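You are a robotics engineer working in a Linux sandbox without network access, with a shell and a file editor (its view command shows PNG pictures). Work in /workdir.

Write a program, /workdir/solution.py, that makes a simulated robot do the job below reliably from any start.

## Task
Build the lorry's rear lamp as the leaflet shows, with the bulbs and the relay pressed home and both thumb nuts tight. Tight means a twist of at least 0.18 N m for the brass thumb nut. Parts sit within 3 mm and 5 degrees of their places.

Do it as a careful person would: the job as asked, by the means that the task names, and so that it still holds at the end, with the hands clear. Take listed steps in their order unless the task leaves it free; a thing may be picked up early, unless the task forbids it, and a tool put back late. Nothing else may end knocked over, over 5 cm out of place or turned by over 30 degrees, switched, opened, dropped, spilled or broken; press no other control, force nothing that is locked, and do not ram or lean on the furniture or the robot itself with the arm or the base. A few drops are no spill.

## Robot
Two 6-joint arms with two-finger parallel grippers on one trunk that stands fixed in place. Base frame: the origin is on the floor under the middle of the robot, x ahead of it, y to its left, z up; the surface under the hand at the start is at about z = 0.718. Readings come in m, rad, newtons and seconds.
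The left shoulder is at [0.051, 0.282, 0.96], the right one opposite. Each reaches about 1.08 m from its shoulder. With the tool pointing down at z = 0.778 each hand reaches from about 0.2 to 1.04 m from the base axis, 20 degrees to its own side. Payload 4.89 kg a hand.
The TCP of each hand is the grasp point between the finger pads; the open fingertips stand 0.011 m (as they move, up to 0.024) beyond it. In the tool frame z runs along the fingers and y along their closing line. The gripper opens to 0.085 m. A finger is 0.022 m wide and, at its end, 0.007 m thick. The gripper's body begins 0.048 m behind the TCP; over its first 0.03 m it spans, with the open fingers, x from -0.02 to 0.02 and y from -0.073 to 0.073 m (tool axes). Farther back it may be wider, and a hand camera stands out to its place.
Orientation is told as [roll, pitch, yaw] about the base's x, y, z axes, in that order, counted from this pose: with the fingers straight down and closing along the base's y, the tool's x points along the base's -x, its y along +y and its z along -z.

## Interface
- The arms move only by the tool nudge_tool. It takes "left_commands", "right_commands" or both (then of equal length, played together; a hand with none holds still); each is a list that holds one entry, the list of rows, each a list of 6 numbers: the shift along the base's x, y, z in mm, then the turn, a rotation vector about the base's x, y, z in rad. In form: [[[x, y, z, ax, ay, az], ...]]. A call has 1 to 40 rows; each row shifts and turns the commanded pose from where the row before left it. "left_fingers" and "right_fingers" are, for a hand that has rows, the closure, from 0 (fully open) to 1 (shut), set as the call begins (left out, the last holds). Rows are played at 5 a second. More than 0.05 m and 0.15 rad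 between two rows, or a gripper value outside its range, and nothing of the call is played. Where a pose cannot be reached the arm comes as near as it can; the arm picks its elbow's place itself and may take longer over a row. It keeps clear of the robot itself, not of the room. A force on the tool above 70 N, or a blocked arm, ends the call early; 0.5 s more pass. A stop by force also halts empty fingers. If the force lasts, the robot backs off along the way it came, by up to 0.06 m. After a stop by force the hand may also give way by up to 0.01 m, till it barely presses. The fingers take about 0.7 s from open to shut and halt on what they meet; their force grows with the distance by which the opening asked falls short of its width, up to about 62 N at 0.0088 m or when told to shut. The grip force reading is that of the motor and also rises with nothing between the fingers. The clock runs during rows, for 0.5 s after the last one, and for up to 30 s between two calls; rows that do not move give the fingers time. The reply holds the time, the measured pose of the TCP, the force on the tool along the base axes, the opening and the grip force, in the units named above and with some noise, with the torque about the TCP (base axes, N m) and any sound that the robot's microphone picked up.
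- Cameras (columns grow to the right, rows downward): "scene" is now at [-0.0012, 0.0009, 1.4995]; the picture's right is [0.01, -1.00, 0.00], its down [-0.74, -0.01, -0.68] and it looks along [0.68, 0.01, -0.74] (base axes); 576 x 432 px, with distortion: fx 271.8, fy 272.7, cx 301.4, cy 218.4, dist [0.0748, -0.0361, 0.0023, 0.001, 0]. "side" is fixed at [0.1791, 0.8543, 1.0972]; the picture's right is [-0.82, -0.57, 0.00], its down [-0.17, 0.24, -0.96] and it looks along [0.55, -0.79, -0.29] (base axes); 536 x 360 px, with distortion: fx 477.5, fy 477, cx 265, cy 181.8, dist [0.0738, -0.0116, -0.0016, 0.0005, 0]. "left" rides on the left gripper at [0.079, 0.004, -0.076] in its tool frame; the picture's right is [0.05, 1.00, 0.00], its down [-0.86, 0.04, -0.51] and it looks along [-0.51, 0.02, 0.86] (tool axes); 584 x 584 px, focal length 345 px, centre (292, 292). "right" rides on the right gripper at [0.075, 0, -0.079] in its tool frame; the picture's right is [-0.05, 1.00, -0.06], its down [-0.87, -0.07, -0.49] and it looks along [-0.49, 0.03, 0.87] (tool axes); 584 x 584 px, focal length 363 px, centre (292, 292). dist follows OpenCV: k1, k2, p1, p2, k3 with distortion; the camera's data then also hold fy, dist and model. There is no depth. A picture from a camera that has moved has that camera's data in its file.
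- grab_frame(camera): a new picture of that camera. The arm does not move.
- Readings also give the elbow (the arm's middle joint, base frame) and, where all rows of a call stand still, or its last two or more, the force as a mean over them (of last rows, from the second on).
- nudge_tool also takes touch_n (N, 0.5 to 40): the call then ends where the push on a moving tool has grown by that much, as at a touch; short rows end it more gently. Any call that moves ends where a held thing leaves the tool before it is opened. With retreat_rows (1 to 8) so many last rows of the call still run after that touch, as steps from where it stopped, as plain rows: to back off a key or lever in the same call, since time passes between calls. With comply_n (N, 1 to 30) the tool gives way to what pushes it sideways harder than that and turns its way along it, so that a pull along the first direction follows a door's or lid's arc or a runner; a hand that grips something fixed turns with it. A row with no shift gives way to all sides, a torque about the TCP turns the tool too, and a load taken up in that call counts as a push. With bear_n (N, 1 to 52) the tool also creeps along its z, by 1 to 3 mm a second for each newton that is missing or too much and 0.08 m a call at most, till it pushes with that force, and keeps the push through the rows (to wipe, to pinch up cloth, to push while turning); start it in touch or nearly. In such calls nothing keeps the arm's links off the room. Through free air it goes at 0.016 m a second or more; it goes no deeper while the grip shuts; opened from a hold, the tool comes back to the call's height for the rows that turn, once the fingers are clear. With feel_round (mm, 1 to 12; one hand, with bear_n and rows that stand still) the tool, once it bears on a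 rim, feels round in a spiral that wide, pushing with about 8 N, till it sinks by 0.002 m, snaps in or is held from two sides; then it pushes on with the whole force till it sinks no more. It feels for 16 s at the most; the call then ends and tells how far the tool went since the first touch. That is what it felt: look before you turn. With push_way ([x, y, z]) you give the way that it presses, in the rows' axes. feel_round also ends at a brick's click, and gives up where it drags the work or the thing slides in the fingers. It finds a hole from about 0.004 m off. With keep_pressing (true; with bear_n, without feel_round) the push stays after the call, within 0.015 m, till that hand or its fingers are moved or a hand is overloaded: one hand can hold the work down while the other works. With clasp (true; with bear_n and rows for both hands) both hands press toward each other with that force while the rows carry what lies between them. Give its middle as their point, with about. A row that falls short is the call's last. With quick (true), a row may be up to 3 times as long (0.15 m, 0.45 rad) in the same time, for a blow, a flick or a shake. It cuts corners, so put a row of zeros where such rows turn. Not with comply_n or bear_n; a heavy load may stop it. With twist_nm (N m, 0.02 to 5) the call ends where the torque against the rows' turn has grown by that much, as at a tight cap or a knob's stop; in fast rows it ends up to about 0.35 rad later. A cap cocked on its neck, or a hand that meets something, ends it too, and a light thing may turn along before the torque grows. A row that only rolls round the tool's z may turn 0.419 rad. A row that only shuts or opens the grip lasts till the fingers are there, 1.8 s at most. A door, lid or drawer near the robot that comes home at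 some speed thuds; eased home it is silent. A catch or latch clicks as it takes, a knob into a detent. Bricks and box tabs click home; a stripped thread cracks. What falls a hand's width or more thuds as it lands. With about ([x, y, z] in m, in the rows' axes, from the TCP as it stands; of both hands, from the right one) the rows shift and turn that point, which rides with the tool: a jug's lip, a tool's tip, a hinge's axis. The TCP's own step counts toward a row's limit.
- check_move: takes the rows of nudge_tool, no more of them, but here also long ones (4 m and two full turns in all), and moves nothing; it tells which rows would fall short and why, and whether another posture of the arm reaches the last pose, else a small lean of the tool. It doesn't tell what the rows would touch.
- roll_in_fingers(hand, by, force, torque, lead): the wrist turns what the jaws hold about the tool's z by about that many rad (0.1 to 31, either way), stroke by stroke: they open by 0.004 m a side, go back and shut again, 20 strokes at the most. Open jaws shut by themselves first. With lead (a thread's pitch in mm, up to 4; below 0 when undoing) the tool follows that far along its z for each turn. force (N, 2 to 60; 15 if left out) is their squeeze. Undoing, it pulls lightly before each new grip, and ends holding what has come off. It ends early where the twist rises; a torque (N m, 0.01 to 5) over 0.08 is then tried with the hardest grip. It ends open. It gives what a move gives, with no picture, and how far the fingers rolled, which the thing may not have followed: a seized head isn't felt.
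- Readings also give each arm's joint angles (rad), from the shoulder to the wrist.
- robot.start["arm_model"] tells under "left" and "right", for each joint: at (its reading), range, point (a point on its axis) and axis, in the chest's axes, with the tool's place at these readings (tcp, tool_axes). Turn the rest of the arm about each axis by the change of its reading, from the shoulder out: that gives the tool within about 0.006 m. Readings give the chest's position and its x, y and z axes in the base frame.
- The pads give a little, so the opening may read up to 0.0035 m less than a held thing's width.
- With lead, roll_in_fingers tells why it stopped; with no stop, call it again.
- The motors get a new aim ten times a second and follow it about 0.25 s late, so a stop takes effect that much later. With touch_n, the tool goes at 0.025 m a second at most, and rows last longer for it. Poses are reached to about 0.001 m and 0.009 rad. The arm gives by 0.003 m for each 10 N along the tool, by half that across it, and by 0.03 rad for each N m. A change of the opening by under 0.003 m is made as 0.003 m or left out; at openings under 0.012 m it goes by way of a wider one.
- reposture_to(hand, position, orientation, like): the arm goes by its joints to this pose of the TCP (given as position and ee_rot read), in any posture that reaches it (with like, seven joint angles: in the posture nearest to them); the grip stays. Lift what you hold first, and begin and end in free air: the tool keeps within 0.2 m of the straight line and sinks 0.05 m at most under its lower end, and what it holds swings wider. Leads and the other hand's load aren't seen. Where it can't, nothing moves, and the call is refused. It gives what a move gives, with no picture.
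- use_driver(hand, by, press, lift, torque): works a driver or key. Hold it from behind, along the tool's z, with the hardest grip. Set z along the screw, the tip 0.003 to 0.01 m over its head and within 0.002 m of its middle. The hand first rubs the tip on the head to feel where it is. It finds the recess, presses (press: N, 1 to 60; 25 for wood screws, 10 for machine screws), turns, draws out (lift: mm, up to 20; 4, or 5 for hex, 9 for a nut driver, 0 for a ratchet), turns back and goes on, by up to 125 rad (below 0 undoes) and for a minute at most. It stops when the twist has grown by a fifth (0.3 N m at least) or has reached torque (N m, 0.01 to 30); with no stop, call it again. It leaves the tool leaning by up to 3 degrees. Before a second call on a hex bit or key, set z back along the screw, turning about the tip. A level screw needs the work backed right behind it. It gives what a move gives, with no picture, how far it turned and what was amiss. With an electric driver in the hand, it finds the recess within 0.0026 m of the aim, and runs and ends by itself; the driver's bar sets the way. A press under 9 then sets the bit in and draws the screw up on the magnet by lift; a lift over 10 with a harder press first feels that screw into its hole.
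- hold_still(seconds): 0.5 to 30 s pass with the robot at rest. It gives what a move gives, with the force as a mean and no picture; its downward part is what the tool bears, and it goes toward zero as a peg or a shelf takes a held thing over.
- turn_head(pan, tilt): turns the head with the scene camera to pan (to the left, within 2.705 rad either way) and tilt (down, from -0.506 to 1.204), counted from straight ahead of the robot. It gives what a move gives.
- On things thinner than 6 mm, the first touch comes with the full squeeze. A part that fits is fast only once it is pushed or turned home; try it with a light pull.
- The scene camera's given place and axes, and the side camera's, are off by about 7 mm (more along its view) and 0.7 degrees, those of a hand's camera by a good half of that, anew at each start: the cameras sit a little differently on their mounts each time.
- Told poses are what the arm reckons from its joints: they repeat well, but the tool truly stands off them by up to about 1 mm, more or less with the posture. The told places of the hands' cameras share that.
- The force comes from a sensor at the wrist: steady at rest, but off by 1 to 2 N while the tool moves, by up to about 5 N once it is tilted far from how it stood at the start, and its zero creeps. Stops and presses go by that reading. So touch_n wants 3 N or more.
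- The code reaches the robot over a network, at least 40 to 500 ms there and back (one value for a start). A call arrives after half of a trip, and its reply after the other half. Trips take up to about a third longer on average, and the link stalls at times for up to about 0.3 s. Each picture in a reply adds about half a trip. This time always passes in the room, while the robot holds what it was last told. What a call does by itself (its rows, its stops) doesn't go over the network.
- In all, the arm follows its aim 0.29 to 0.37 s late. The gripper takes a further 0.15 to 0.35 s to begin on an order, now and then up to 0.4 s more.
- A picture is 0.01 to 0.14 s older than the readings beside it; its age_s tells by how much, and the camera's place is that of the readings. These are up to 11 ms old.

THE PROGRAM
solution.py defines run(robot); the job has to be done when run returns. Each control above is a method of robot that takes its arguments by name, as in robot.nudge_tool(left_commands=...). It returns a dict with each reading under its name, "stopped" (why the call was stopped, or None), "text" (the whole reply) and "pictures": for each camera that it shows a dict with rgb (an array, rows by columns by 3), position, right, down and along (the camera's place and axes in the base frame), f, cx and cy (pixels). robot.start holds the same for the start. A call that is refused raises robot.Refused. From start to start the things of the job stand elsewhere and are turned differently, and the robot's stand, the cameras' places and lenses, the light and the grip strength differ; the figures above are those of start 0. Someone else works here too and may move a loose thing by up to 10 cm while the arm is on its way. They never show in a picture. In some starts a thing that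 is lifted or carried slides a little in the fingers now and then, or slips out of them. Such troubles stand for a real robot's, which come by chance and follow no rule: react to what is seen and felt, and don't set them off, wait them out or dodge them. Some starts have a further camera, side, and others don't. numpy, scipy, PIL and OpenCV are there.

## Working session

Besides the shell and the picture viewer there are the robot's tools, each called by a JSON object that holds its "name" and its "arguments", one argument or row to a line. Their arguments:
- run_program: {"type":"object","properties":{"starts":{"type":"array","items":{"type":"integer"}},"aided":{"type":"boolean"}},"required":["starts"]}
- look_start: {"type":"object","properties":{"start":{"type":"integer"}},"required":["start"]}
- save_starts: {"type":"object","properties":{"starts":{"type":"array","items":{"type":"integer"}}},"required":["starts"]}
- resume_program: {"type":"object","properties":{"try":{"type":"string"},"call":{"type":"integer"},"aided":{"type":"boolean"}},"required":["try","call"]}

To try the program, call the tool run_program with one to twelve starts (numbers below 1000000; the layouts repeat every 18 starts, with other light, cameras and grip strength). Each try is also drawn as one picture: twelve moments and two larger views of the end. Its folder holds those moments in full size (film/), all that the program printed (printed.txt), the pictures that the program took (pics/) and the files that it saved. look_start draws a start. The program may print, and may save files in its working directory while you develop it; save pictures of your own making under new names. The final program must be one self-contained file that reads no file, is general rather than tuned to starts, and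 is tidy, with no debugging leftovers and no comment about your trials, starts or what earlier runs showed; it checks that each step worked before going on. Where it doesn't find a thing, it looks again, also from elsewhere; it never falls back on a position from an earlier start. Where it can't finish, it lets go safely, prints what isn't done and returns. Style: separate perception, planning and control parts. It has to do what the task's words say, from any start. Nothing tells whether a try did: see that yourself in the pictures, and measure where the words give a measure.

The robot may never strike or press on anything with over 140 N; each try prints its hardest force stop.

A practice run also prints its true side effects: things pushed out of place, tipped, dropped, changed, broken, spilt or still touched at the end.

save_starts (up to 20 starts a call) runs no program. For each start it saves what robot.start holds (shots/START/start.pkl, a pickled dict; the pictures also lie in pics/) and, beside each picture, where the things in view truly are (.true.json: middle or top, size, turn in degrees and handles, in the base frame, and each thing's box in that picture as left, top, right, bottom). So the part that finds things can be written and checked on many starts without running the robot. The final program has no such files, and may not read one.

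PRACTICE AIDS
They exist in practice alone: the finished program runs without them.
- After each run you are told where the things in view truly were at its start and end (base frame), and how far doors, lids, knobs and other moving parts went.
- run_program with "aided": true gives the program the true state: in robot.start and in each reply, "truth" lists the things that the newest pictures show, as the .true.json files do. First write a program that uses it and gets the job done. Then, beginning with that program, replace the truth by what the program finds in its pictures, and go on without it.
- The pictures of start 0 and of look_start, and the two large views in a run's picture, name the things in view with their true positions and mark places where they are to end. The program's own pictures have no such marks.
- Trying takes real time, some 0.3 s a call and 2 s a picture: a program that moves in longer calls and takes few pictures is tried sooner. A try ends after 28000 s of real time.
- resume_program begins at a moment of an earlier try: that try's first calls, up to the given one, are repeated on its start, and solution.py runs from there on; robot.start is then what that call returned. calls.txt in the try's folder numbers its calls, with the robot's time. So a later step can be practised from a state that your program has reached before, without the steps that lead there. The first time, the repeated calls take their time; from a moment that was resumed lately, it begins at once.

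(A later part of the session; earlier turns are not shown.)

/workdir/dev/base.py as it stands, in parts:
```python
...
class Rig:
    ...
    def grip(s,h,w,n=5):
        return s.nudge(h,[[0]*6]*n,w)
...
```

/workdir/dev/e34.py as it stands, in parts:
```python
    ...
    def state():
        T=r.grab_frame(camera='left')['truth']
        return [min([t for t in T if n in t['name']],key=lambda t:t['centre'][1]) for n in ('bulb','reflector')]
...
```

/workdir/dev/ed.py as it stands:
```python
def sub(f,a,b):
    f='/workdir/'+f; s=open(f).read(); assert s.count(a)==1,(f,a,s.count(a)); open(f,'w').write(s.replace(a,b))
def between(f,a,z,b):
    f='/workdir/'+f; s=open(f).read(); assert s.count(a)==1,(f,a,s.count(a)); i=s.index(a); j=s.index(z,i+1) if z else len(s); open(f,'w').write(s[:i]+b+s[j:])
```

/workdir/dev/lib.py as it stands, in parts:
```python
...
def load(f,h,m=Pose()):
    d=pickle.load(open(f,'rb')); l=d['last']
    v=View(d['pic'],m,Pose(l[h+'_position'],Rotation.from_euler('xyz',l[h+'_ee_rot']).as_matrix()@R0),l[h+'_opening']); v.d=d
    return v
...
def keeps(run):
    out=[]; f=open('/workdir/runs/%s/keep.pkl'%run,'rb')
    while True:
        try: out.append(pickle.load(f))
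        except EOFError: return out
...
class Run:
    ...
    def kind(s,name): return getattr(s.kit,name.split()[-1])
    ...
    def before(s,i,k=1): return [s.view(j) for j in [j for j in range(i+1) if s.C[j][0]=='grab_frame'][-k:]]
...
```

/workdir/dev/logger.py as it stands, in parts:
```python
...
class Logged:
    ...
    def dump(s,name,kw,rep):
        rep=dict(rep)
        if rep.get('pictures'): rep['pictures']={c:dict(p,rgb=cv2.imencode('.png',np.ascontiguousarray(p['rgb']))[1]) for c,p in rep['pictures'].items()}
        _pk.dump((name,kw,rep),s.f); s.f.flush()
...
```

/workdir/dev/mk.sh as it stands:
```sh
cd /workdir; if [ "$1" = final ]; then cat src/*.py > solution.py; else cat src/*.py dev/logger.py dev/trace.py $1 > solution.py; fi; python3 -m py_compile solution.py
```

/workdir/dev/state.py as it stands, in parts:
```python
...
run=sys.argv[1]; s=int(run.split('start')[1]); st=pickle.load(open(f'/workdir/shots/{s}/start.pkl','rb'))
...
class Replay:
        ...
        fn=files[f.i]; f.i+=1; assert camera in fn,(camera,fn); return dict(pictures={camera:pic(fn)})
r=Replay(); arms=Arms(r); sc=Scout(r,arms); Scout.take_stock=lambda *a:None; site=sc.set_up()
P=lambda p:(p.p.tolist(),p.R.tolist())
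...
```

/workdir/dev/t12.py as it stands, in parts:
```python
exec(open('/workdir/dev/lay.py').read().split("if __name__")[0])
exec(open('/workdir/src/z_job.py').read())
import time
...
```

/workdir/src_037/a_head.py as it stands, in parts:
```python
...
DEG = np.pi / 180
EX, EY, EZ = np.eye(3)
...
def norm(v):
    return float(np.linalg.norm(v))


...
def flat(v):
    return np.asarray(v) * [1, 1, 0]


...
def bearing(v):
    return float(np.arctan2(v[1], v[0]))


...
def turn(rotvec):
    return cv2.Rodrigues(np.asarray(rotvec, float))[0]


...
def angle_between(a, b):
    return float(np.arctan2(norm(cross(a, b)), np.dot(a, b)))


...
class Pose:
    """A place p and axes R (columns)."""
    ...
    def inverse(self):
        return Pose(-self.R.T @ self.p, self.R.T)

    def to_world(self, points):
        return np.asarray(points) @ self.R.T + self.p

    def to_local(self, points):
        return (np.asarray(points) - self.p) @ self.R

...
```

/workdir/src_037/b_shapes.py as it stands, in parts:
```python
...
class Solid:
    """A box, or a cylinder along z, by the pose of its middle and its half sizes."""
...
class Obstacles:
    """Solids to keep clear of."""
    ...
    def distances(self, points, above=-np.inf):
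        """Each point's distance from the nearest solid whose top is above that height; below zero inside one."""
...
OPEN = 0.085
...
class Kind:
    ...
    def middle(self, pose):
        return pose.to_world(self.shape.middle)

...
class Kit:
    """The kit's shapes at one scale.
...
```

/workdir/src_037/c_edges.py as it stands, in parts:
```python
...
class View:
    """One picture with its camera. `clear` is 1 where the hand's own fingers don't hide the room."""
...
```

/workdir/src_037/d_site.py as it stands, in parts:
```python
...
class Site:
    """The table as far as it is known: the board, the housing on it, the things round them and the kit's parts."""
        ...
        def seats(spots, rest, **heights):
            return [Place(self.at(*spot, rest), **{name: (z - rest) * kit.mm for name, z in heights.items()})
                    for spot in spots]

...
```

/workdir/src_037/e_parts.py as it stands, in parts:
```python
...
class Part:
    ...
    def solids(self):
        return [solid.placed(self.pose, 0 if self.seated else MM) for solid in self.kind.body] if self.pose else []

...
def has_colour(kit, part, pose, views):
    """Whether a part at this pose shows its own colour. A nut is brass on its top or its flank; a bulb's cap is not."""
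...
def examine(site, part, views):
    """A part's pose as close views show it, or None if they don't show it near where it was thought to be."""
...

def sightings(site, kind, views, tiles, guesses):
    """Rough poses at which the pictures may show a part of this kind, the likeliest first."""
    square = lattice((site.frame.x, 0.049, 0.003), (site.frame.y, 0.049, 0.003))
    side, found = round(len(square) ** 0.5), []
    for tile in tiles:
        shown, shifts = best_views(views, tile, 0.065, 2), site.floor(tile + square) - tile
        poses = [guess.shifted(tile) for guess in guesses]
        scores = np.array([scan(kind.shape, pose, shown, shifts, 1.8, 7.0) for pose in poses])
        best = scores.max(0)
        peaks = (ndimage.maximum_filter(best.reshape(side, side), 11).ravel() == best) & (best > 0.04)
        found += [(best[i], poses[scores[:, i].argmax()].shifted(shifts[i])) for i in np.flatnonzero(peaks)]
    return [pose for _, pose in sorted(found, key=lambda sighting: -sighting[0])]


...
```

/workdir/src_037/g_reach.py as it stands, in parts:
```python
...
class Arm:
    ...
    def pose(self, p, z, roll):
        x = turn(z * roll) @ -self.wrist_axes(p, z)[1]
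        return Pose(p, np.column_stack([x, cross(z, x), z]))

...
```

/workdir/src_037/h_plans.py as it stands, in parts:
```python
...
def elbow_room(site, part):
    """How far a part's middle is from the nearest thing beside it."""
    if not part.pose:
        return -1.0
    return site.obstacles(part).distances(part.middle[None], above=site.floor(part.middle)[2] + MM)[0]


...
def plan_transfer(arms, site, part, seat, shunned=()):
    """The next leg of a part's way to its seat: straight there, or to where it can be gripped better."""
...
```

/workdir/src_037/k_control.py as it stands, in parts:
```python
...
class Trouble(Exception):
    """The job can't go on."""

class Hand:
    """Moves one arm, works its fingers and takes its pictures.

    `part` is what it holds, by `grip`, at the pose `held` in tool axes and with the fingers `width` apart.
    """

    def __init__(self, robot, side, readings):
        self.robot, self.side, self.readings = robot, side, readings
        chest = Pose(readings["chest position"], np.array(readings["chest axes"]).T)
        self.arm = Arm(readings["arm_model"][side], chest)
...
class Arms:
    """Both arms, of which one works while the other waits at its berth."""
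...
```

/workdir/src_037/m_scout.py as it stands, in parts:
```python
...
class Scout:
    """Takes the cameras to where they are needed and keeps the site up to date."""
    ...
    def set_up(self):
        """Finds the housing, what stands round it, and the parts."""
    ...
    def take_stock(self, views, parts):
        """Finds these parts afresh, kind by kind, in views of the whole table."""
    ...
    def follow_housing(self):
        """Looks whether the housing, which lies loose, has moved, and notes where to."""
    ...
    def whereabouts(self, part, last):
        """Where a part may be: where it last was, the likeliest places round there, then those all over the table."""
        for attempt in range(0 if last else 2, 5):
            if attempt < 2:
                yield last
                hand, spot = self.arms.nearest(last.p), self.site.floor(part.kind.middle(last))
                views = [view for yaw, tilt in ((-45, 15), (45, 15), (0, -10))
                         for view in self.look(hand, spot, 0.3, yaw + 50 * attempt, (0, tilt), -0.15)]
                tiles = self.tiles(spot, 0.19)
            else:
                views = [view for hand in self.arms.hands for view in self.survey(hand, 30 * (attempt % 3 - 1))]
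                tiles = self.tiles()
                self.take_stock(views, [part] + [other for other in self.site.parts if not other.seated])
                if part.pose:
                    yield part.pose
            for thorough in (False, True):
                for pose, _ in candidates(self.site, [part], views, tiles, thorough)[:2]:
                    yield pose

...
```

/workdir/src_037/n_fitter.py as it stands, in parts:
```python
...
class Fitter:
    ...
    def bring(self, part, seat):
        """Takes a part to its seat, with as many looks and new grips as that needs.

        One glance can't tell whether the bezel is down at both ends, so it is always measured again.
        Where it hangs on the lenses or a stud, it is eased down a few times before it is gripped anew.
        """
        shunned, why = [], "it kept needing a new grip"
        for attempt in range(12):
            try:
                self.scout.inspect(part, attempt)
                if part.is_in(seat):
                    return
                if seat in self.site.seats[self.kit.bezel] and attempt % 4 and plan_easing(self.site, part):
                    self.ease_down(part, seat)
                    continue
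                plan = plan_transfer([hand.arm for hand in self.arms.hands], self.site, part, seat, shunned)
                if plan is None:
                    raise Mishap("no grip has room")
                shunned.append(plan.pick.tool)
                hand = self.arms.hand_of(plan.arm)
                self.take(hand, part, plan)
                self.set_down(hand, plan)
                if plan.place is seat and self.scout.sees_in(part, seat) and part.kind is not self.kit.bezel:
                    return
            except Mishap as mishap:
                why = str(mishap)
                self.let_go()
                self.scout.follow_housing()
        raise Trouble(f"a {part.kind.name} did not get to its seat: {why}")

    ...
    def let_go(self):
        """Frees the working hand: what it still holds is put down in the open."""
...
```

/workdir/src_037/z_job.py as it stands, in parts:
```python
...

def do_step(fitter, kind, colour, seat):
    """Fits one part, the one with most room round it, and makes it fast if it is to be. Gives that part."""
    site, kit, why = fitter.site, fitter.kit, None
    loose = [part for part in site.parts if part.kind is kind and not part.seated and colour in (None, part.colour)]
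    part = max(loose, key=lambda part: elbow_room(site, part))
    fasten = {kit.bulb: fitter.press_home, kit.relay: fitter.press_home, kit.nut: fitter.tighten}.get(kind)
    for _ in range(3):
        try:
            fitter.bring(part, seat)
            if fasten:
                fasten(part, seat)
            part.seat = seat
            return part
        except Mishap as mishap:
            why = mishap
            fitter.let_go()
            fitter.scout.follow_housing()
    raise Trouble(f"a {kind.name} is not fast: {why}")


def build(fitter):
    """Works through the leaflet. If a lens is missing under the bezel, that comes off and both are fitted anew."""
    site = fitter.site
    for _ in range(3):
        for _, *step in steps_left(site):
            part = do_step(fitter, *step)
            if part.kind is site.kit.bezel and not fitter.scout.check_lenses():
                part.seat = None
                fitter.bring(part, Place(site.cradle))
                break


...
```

```bash
cd /workdir; cat > dev/rp.py <<'E'
# replays a plain run's pictures through set_up; pickles site + survey views
src=open('/workdir/dev/state.py').read(); exec(src[:src.index('r=Replay()')])
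r=Replay(); arms=Arms(r); sc=Scout(r,arms); K={}
Scout.take_stock=lambda s,views,parts:K.update(views=views)
sc.set_up(); site=sc.site
P=lambda p:(p.p,p.R)
pickle.dump(dict(frame=P(site.frame),scale=site.kit.scale,leaflet=(P(site.leaflet.pose),site.leaflet.half),hands={h.side:(P(h.mount_error),h.bias,P(h.camera)) for h in arms.hands},
  views=[dict(rgb=v.rgb,told=P(v.told),eye=P(v.eye),f=v.f,centre=v.centre,tool=P(v.tool),opening=v.opening) for v in K['views']]),open(f'/tmp/rp_{s}.pkl','wb'))
E
cat > dev/rq.py <<'E'
exec(open('/workdir/dev/lib.py').read())
import json
def restore(run):
    s=int(run.split('start')[1]); D=pickle.load(open(f'/tmp/rp_{s}.pkl','rb')); site=Site(Pose(*D['frame']),Kit(D['scale'])); site.leaflet=Solid(Pose(*D['leaflet'][0]),D['leaflet'][1])
    V=[]
    for d in D['views']:
        t=Pose(*d['told']); V.append(View(dict(rgb=d['rgb'],position=t.p,right=t.x,down=t.y,along=t.z,f=d['f'][0],cx=d['centre'][0]+.5,cy=d['centre'][1]+.5),t.inverse()@Pose(*d['eye']),Pose(*d['tool']),d['opening']))
    def view(n):
        f=glob.glob(f'/workdir/runs/{run}/pics/{n:03d}_*.png')[0]; h=f.split('_')[-1][:-4]; d=json.load(open(f[:-3]+'json')); d['rgb']=cv2.imread(f)[:,:,::-1]
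        m,b,c=D['hands'][h]; d['position']=np.array(d['position'])+b
        return View(d,Pose(*m),View(d).told@Pose(*c).inverse(),OPEN)
    st=pickle.load(open(f'/workdir/shots/{s}/start.pkl','rb'))
    return site,V,view,[Hand(None,h,st).arm for h in ('left','right')]
def tell(P): return 'None' if P is None else '%s yaw%.0f t%.0f'%((P.to_world([0,0,0.022])*1000).round(),bearing(P.z)/DEG,angle_between(P.z,EZ)/DEG)
if __name__=='__main__':
    site,V,view,arms=restore('037_start235'); kit=site.kit; sc=Scout(None,None); sc.site=site
    B=[p for p in site.parts if p.kind is kit.bulb]
    sc.take_stock(V,site.parts)
    for p in B: print('stock',tell(p.pose),'%.1f'%(1000*elbow_room(site,p)))
    for p in B:
        if p.pose.p[1]>0.2:
            keep=p.pose; p.pose=examine(site,p,[view(238),view(236)]); print('exam',tell(p.pose))
            if p.pose:
                pl=plan_transfer(arms,site,p,site.seats[kit.bulb][1]); print('  plan c%.1f w%.0f'%(pl.cost,pl.grip.width*1000),pl.place in site.seats[kit.bulb])
            p.pose=keep
E
time python3 dev/rp.py 037_start235 && time python3 dev/rq.py
```

```text
stock [ 577. -158.  730.] yaw-27 t80 32.9
stock [728. 297. 730.] yaw1 t80 12.2
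stock [706. 312. 734.] yaw-175 t95 11.4
exam [727. 297. 730.] yaw2 t80
  plan c5.1 w45 False
exam [697. 302. 730.] yaw92 t80
  plan c8.7 w24 True
real	0m10.330s
user	0m16.615s
sys	0m0.292s

real	1m2.025s
user	1m37.870s
sys	0m0.319s
```

```bash
cd /workdir; cat > /tmp/e.py <<'E'
exec(open('/workdir/dev/ed.py').read())
sub('src/e_parts.py','''def sightings(''','''def examine_neighbours(site, part, views):
    """Measures the loose parts close beside a part in its close views, since the fingers have to pass between them."""
    body = Obstacles(part.solids())
    for other in site.parts:
        if other is not part and other.pose and not other.seated and norm(other.middle - part.middle) < 0.07:
            poses = filter(None, (examine(site, other, views), other.pose))
            other.pose = next((pose for pose in poses if body.distances(other.kind.middle(pose)[None])[0] > 0), None)


def sightings(''')
sub('src/m_scout.py','''            if part.pose:
                return
            tried''','''            if part.pose:
                examine_neighbours(self.site, part, views)
                return
            tried''')
E
python3 /tmp/e.py
cat > dev/nb.py <<'E'
exec(open('/workdir/dev/rq.py').read().split("if __name__")[0])
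site,V,view,arms=restore('037_start235'); kit=site.kit
B=[p for p in site.parts if p.kind is kit.bulb]
def mk(c,yaw,t): R=turn(EZ*yaw*DEG)@turn(EY*t*DEG); return Pose(np.array(c)/1000-R[:,2]*0.022,R)
for a,b in ((238,236),(252,250),(263,261)):
    B[1].pose=mk((728,297,730),1,80); B[2].pose=mk((706,312,734),-175,95); W=[view(a),view(b)]
    B[1].pose=examine(site,B[1],W); examine_neighbours(site,B[1],W); print(tell(B[1].pose),'|',tell(B[2].pose),[round(1000*elbow_room(site,p),1) for p in B[1:]])
    for p in B[1:]:
        pl=plan_transfer(arms,site,p,site.seats[kit.bulb][1]); print('  ',pl and 'plan c%.1f pick%.1f w%.0f op%.0f %s'%(pl.cost,pl.pick.cost,pl.grip.width*1000,pl.pick.opening*1000,pl.place in site.seats[kit.bulb]))
E
python3 dev/nb.py
```

```text
[727. 297. 730.] yaw2 t80 | [697. 302. 730.] yaw92 t80 [np.float64(29.6), np.float64(11.6)]
   plan c3.5 pick1.3 w24 op40 True
   plan c8.6 pick4.9 w24 op34 True
[727. 297. 730.] yaw2 t80 | [697. 302. 730.] yaw95 t80 [np.float64(29.3), np.float64(11.6)]
   plan c3.4 pick1.3 w24 op40 True
   plan c7.1 pick5.9 w24 op34 True
[727. 298. 730.] yaw1 t80 | [697. 302. 730.] yaw95 t80 [np.float64(29.3), np.float64(11.4)]
   plan c3.5 pick1.3 w24 op40 True
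   plan c7.1 pick5.9 w24 op34 True
```

```bash
cd /workdir; cat > /tmp/e.py <<'E'
exec(open('/workdir/dev/ed.py').read())
sub('src/k_control.py','''class Hand:
''','''class Balky(Trouble):
    """One part won't go where it should; another of its kind still may."""


class Hand:
''')
sub('src/n_fitter.py','raise Trouble(f"a {part.kind.name} did not get to its seat','raise Balky(f"a {part.kind.name} did not get to its seat')
between('src/z_job.py','def do_step(','def build(','''def install(fitter, part, seat):
    """Brings a part to its seat and makes it fast if it is to be."""
    kit, why = fitter.kit, None
    fasten = {kit.bulb: fitter.press_home, kit.relay: fitter.press_home, kit.nut: fitter.tighten}.get(part.kind)
    for _ in range(3):
        try:
            fitter.bring(part, seat)
            if fasten:
                fasten(part, seat)
            part.seat = seat
            return
        except Mishap as mishap:
            why = mishap
            fitter.let_go()
            fitter.scout.follow_housing()
    raise Trouble(f"a {part.kind.name} is not fast: {why}")


def do_step(fitter, kind, colour, seat):
    """Fits the part with most room round it, or the next if that one can't be got to the seat. Gives the part."""
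    site = fitter.site
    parts = [part for part in site.parts if part.kind is kind and not part.seated and colour in (None, part.colour)]
    parts.sort(key=lambda part: -elbow_room(site, part))
    for part in parts:
        try:
            install(fitter, part, seat)
            break
        except Balky:
            if part is parts[-1] or norm(flat(part.middle - seat.pose.p)) < 0.06:
                raise
    return part


''')
E
python3 /tmp/e.py
cat > dev/nb2.py <<'E'
exec(open('/workdir/dev/lib.py').read())
# neighbours: later examine results serve as reference for parts that lay within 7 cm of an earlier-examined one
import time
runs=[r for r in sorted(os.listdir('/workdir/runs')) if r[:3] in ('013','015','016','017','028') and os.path.exists(f'/workdir/runs/{r}/keep.pkl')][int(sys.argv[1])::2]
for r in runs:
    K=keeps(r); E=[(n,k) for w,n,k in K if w=='examine' and k['pose'] is not None]; S=[k for w,n,k in K if w=='site']
    if not S: continue
    kit=Kit(S[0]['scale']); F=Pose(*S[0]['frame']); kind=lambda k:getattr(kit,k['kind'].split()[-1]); mid=lambda k:kind(k).middle(Pose(*k['pose'])); first=[]
    for n,k in E:
        if (np.abs(F.to_local(mid(k))[:2])>(0.165,0.066)).any() and all(norm(mid(k)-mid(j))>0.012 for _,j in first): first.append((n,k))
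    R=None
    for i,(n,k) in enumerate(first):
        for m,j in first[i+1:]:
            if norm(mid(k)-mid(j))<0.07:
                R=R or Run(r); site=R.site; V=R.before(n,2)[::-1]
                for p in site.parts: p.pose=None
                a=[p for p in site.parts if p.kind.name==k['kind']][0]; a.pose=Pose(*k['pose']); ref=Pose(*j['pose'])
                bs=[p for p in site.parts if p.kind.name==j['kind'] and p is not a]; b=next((p for p in bs if has_colour(site.kit,p,ref,V)),bs[0]); b.pose=g=Pose(*j['guess'])
                examine_neighbours(site,a,V)
                print(r,k['kind'],'/',j['kind'],'d%.0f'%(1000*norm(mid(k)-mid(j))),'guess %.1fmm %.0fdeg'%(1000*norm(b.kind.middle(g)-mid(j)),angle_between(g.z,ref.z)/DEG),'->','None' if b.pose is None else 'kept' if b.pose is g else '%.1fmm %.0fdeg'%(1000*norm(b.middle-mid(j)),angle_between(b.pose.z,ref.z)/DEG),flush=True)
E
(timeout 560 python3 dev/nb2.py 0 > /tmp/a.txt 2>&1 & timeout 560 python3 dev/nb2.py 1 > /tmp/b.txt 2>&1; wait); cat /tmp/a.txt /tmp/b.txt | cut -c1-110 | tail -60
```

```text
013_start54 bulb / bulb d65 guess 1.6mm 1deg -> kept
013_start56 bulb / bulb d58 guess 0.2mm 1deg -> 0.3mm 0deg
013_start58 bulb / bulb d58 guess 0.1mm 0deg -> 0.2mm 0deg
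013_start62 reflector / bulb d65 guess 0.2mm 0deg -> 1.6mm 1deg
013_start62 thumb nut / relay d53 guess 0.2mm 180deg -> 0.5mm 0deg
013_start64 bulb / bulb d66 guess 0.2mm 0deg -> 0.3mm 0deg
015_start66 lens / relay d37 guess 1.3mm 0deg -> kept
015_start66 thumb nut / thumb nut d49 guess 0.4mm 0deg -> 0.1mm 0deg
015_start68 reflector / reflector d56 guess 0.4mm 0deg -> kept
015_start68 reflector / reflector d62 guess 0.4mm 0deg -> kept
015_start68 bulb / bulb d63 guess 0.1mm 0deg -> 0.1mm 1deg
015_start68 lens / relay d64 guess 1.1mm 0deg -> kept
Traceback (most recent call last):
  File "/workdir/dev/nb2.py", line 18, in <module>
    bs=[p for p in site.parts if p.kind.name==j['kind'] and p is not a]; b=next((p for p in bs if has_colour(s
                                                                                                              
IndexError: list index out of range
013_start55 bulb / bulb d43 guess 0.6mm 1deg -> 0.2mm 1deg
013_start55 lens / relay d40 guess 0.4mm 0deg -> kept
013_start59 thumb nut / relay d64 guess 0.4mm 180deg -> 0.8mm 1deg
013_start63 bulb / bulb d63 guess 0.5mm 0deg -> 0.6mm 0deg
013_start65 bulb / bulb d54 guess 0.1mm 2deg -> 0.2mm 1deg
013_start65 thumb nut / relay d66 guess 3.4mm 91deg -> 0.6mm 0deg
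015_start72 bulb / bulb d65 guess 1.7mm 0deg -> kept
015_start72 bulb / bulb d39 guess 0.4mm 1deg -> kept
015_start72 bulb / bulb d53 guess 0.4mm 1deg -> kept
015_start72 thumb nut / thumb nut d60 guess 0.1mm 0deg -> kept
015_start80 reflector / reflector d62 guess 0.1mm 0deg -> kept
015_start80 reflector / bulb d64 guess 0.4mm 1deg -> 0.2mm 1deg
015_start80 thumb nut / relay d53 guess 0.8mm 180deg -> 0.3mm 0deg
015_start87 reflector / reflector d68 guess 0.4mm 0deg -> 0.3mm 0deg
015_start87 thumb nut / relay d55 guess 1.4mm 90deg -> 0.0mm 0deg
016_start101 reflector / reflector d17 guess 14.4mm 164deg -> None
016_start104 bulb / bulb d63 guess 0.3mm 0deg -> 0.5mm 0deg
016_start107 reflector / reflector d18 guess 16.7mm 146deg -> None
016_start92 reflector / reflector d15 guess 10.6mm 166deg -> None
016_start92 reflector / reflector d23 guess 14.1mm 8deg -> None
016_start92 reflector / reflector d16 guess 14.1mm 8deg -> None
016_start95 bulb / bulb d26 guess 2.7mm 4deg -> 0.7mm 0deg
016_start99 reflector / reflector d16 guess 6.1mm 15deg -> None
017_start101 bulb / bulb d65 guess 17.6mm 64deg -> 17.6mm 63deg
017_start101 bulb / bulb d47 guess 17.6mm 64deg -> 1.7mm 3deg
017_start101 thumb nut / relay d66 guess 1.2mm 90deg -> 0.2mm 0deg
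Traceback (most recent call last):
  File "/workdir/dev/nb2.py", line 18, in <module>
    bs=[p for p in site.parts if p.kind.name==j['kind'] and p is not a]; b=next((p for p in bs if has_colour(s
                                                                                                              
IndexError: list index out of range
```

```bash
cd /workdir; sh dev/mk.sh; (timeout 400 python3 dev/fake.py 1 0.0 2>&1 | tail -3) & (timeout 550 python3 dev/fake.py 8 0.03 2>&1 | tail -3); wait; sh dev/mk.sh final; awk 'length>120{print FILENAME": "FNR}' solution.py; wc -l solution.py; rm -rf src_038; cp -r src src_038
```

```text
The lamp is built.
time 777.5999999999996 pics 145
The lamp is built.
time 792.8000000000005 pics 155
2038 solution.py
```

```bash
cd /workdir && ls && wc -l solution.py && diff -rq src src_038; cp solution.py /tmp/sol_before.py; sh dev/mk.sh final; cmp solution.py /tmp/sol_before.py && echo same; grep -n "truth\|open(\|imwrite\|pickle" solution.py | head
```

```text
__pycache__
dev
dump.py
pics
runs
shots
solution.py
src
src_015
src_019
src_030
src_037
src_038
start0
2038 solution.py
same
```

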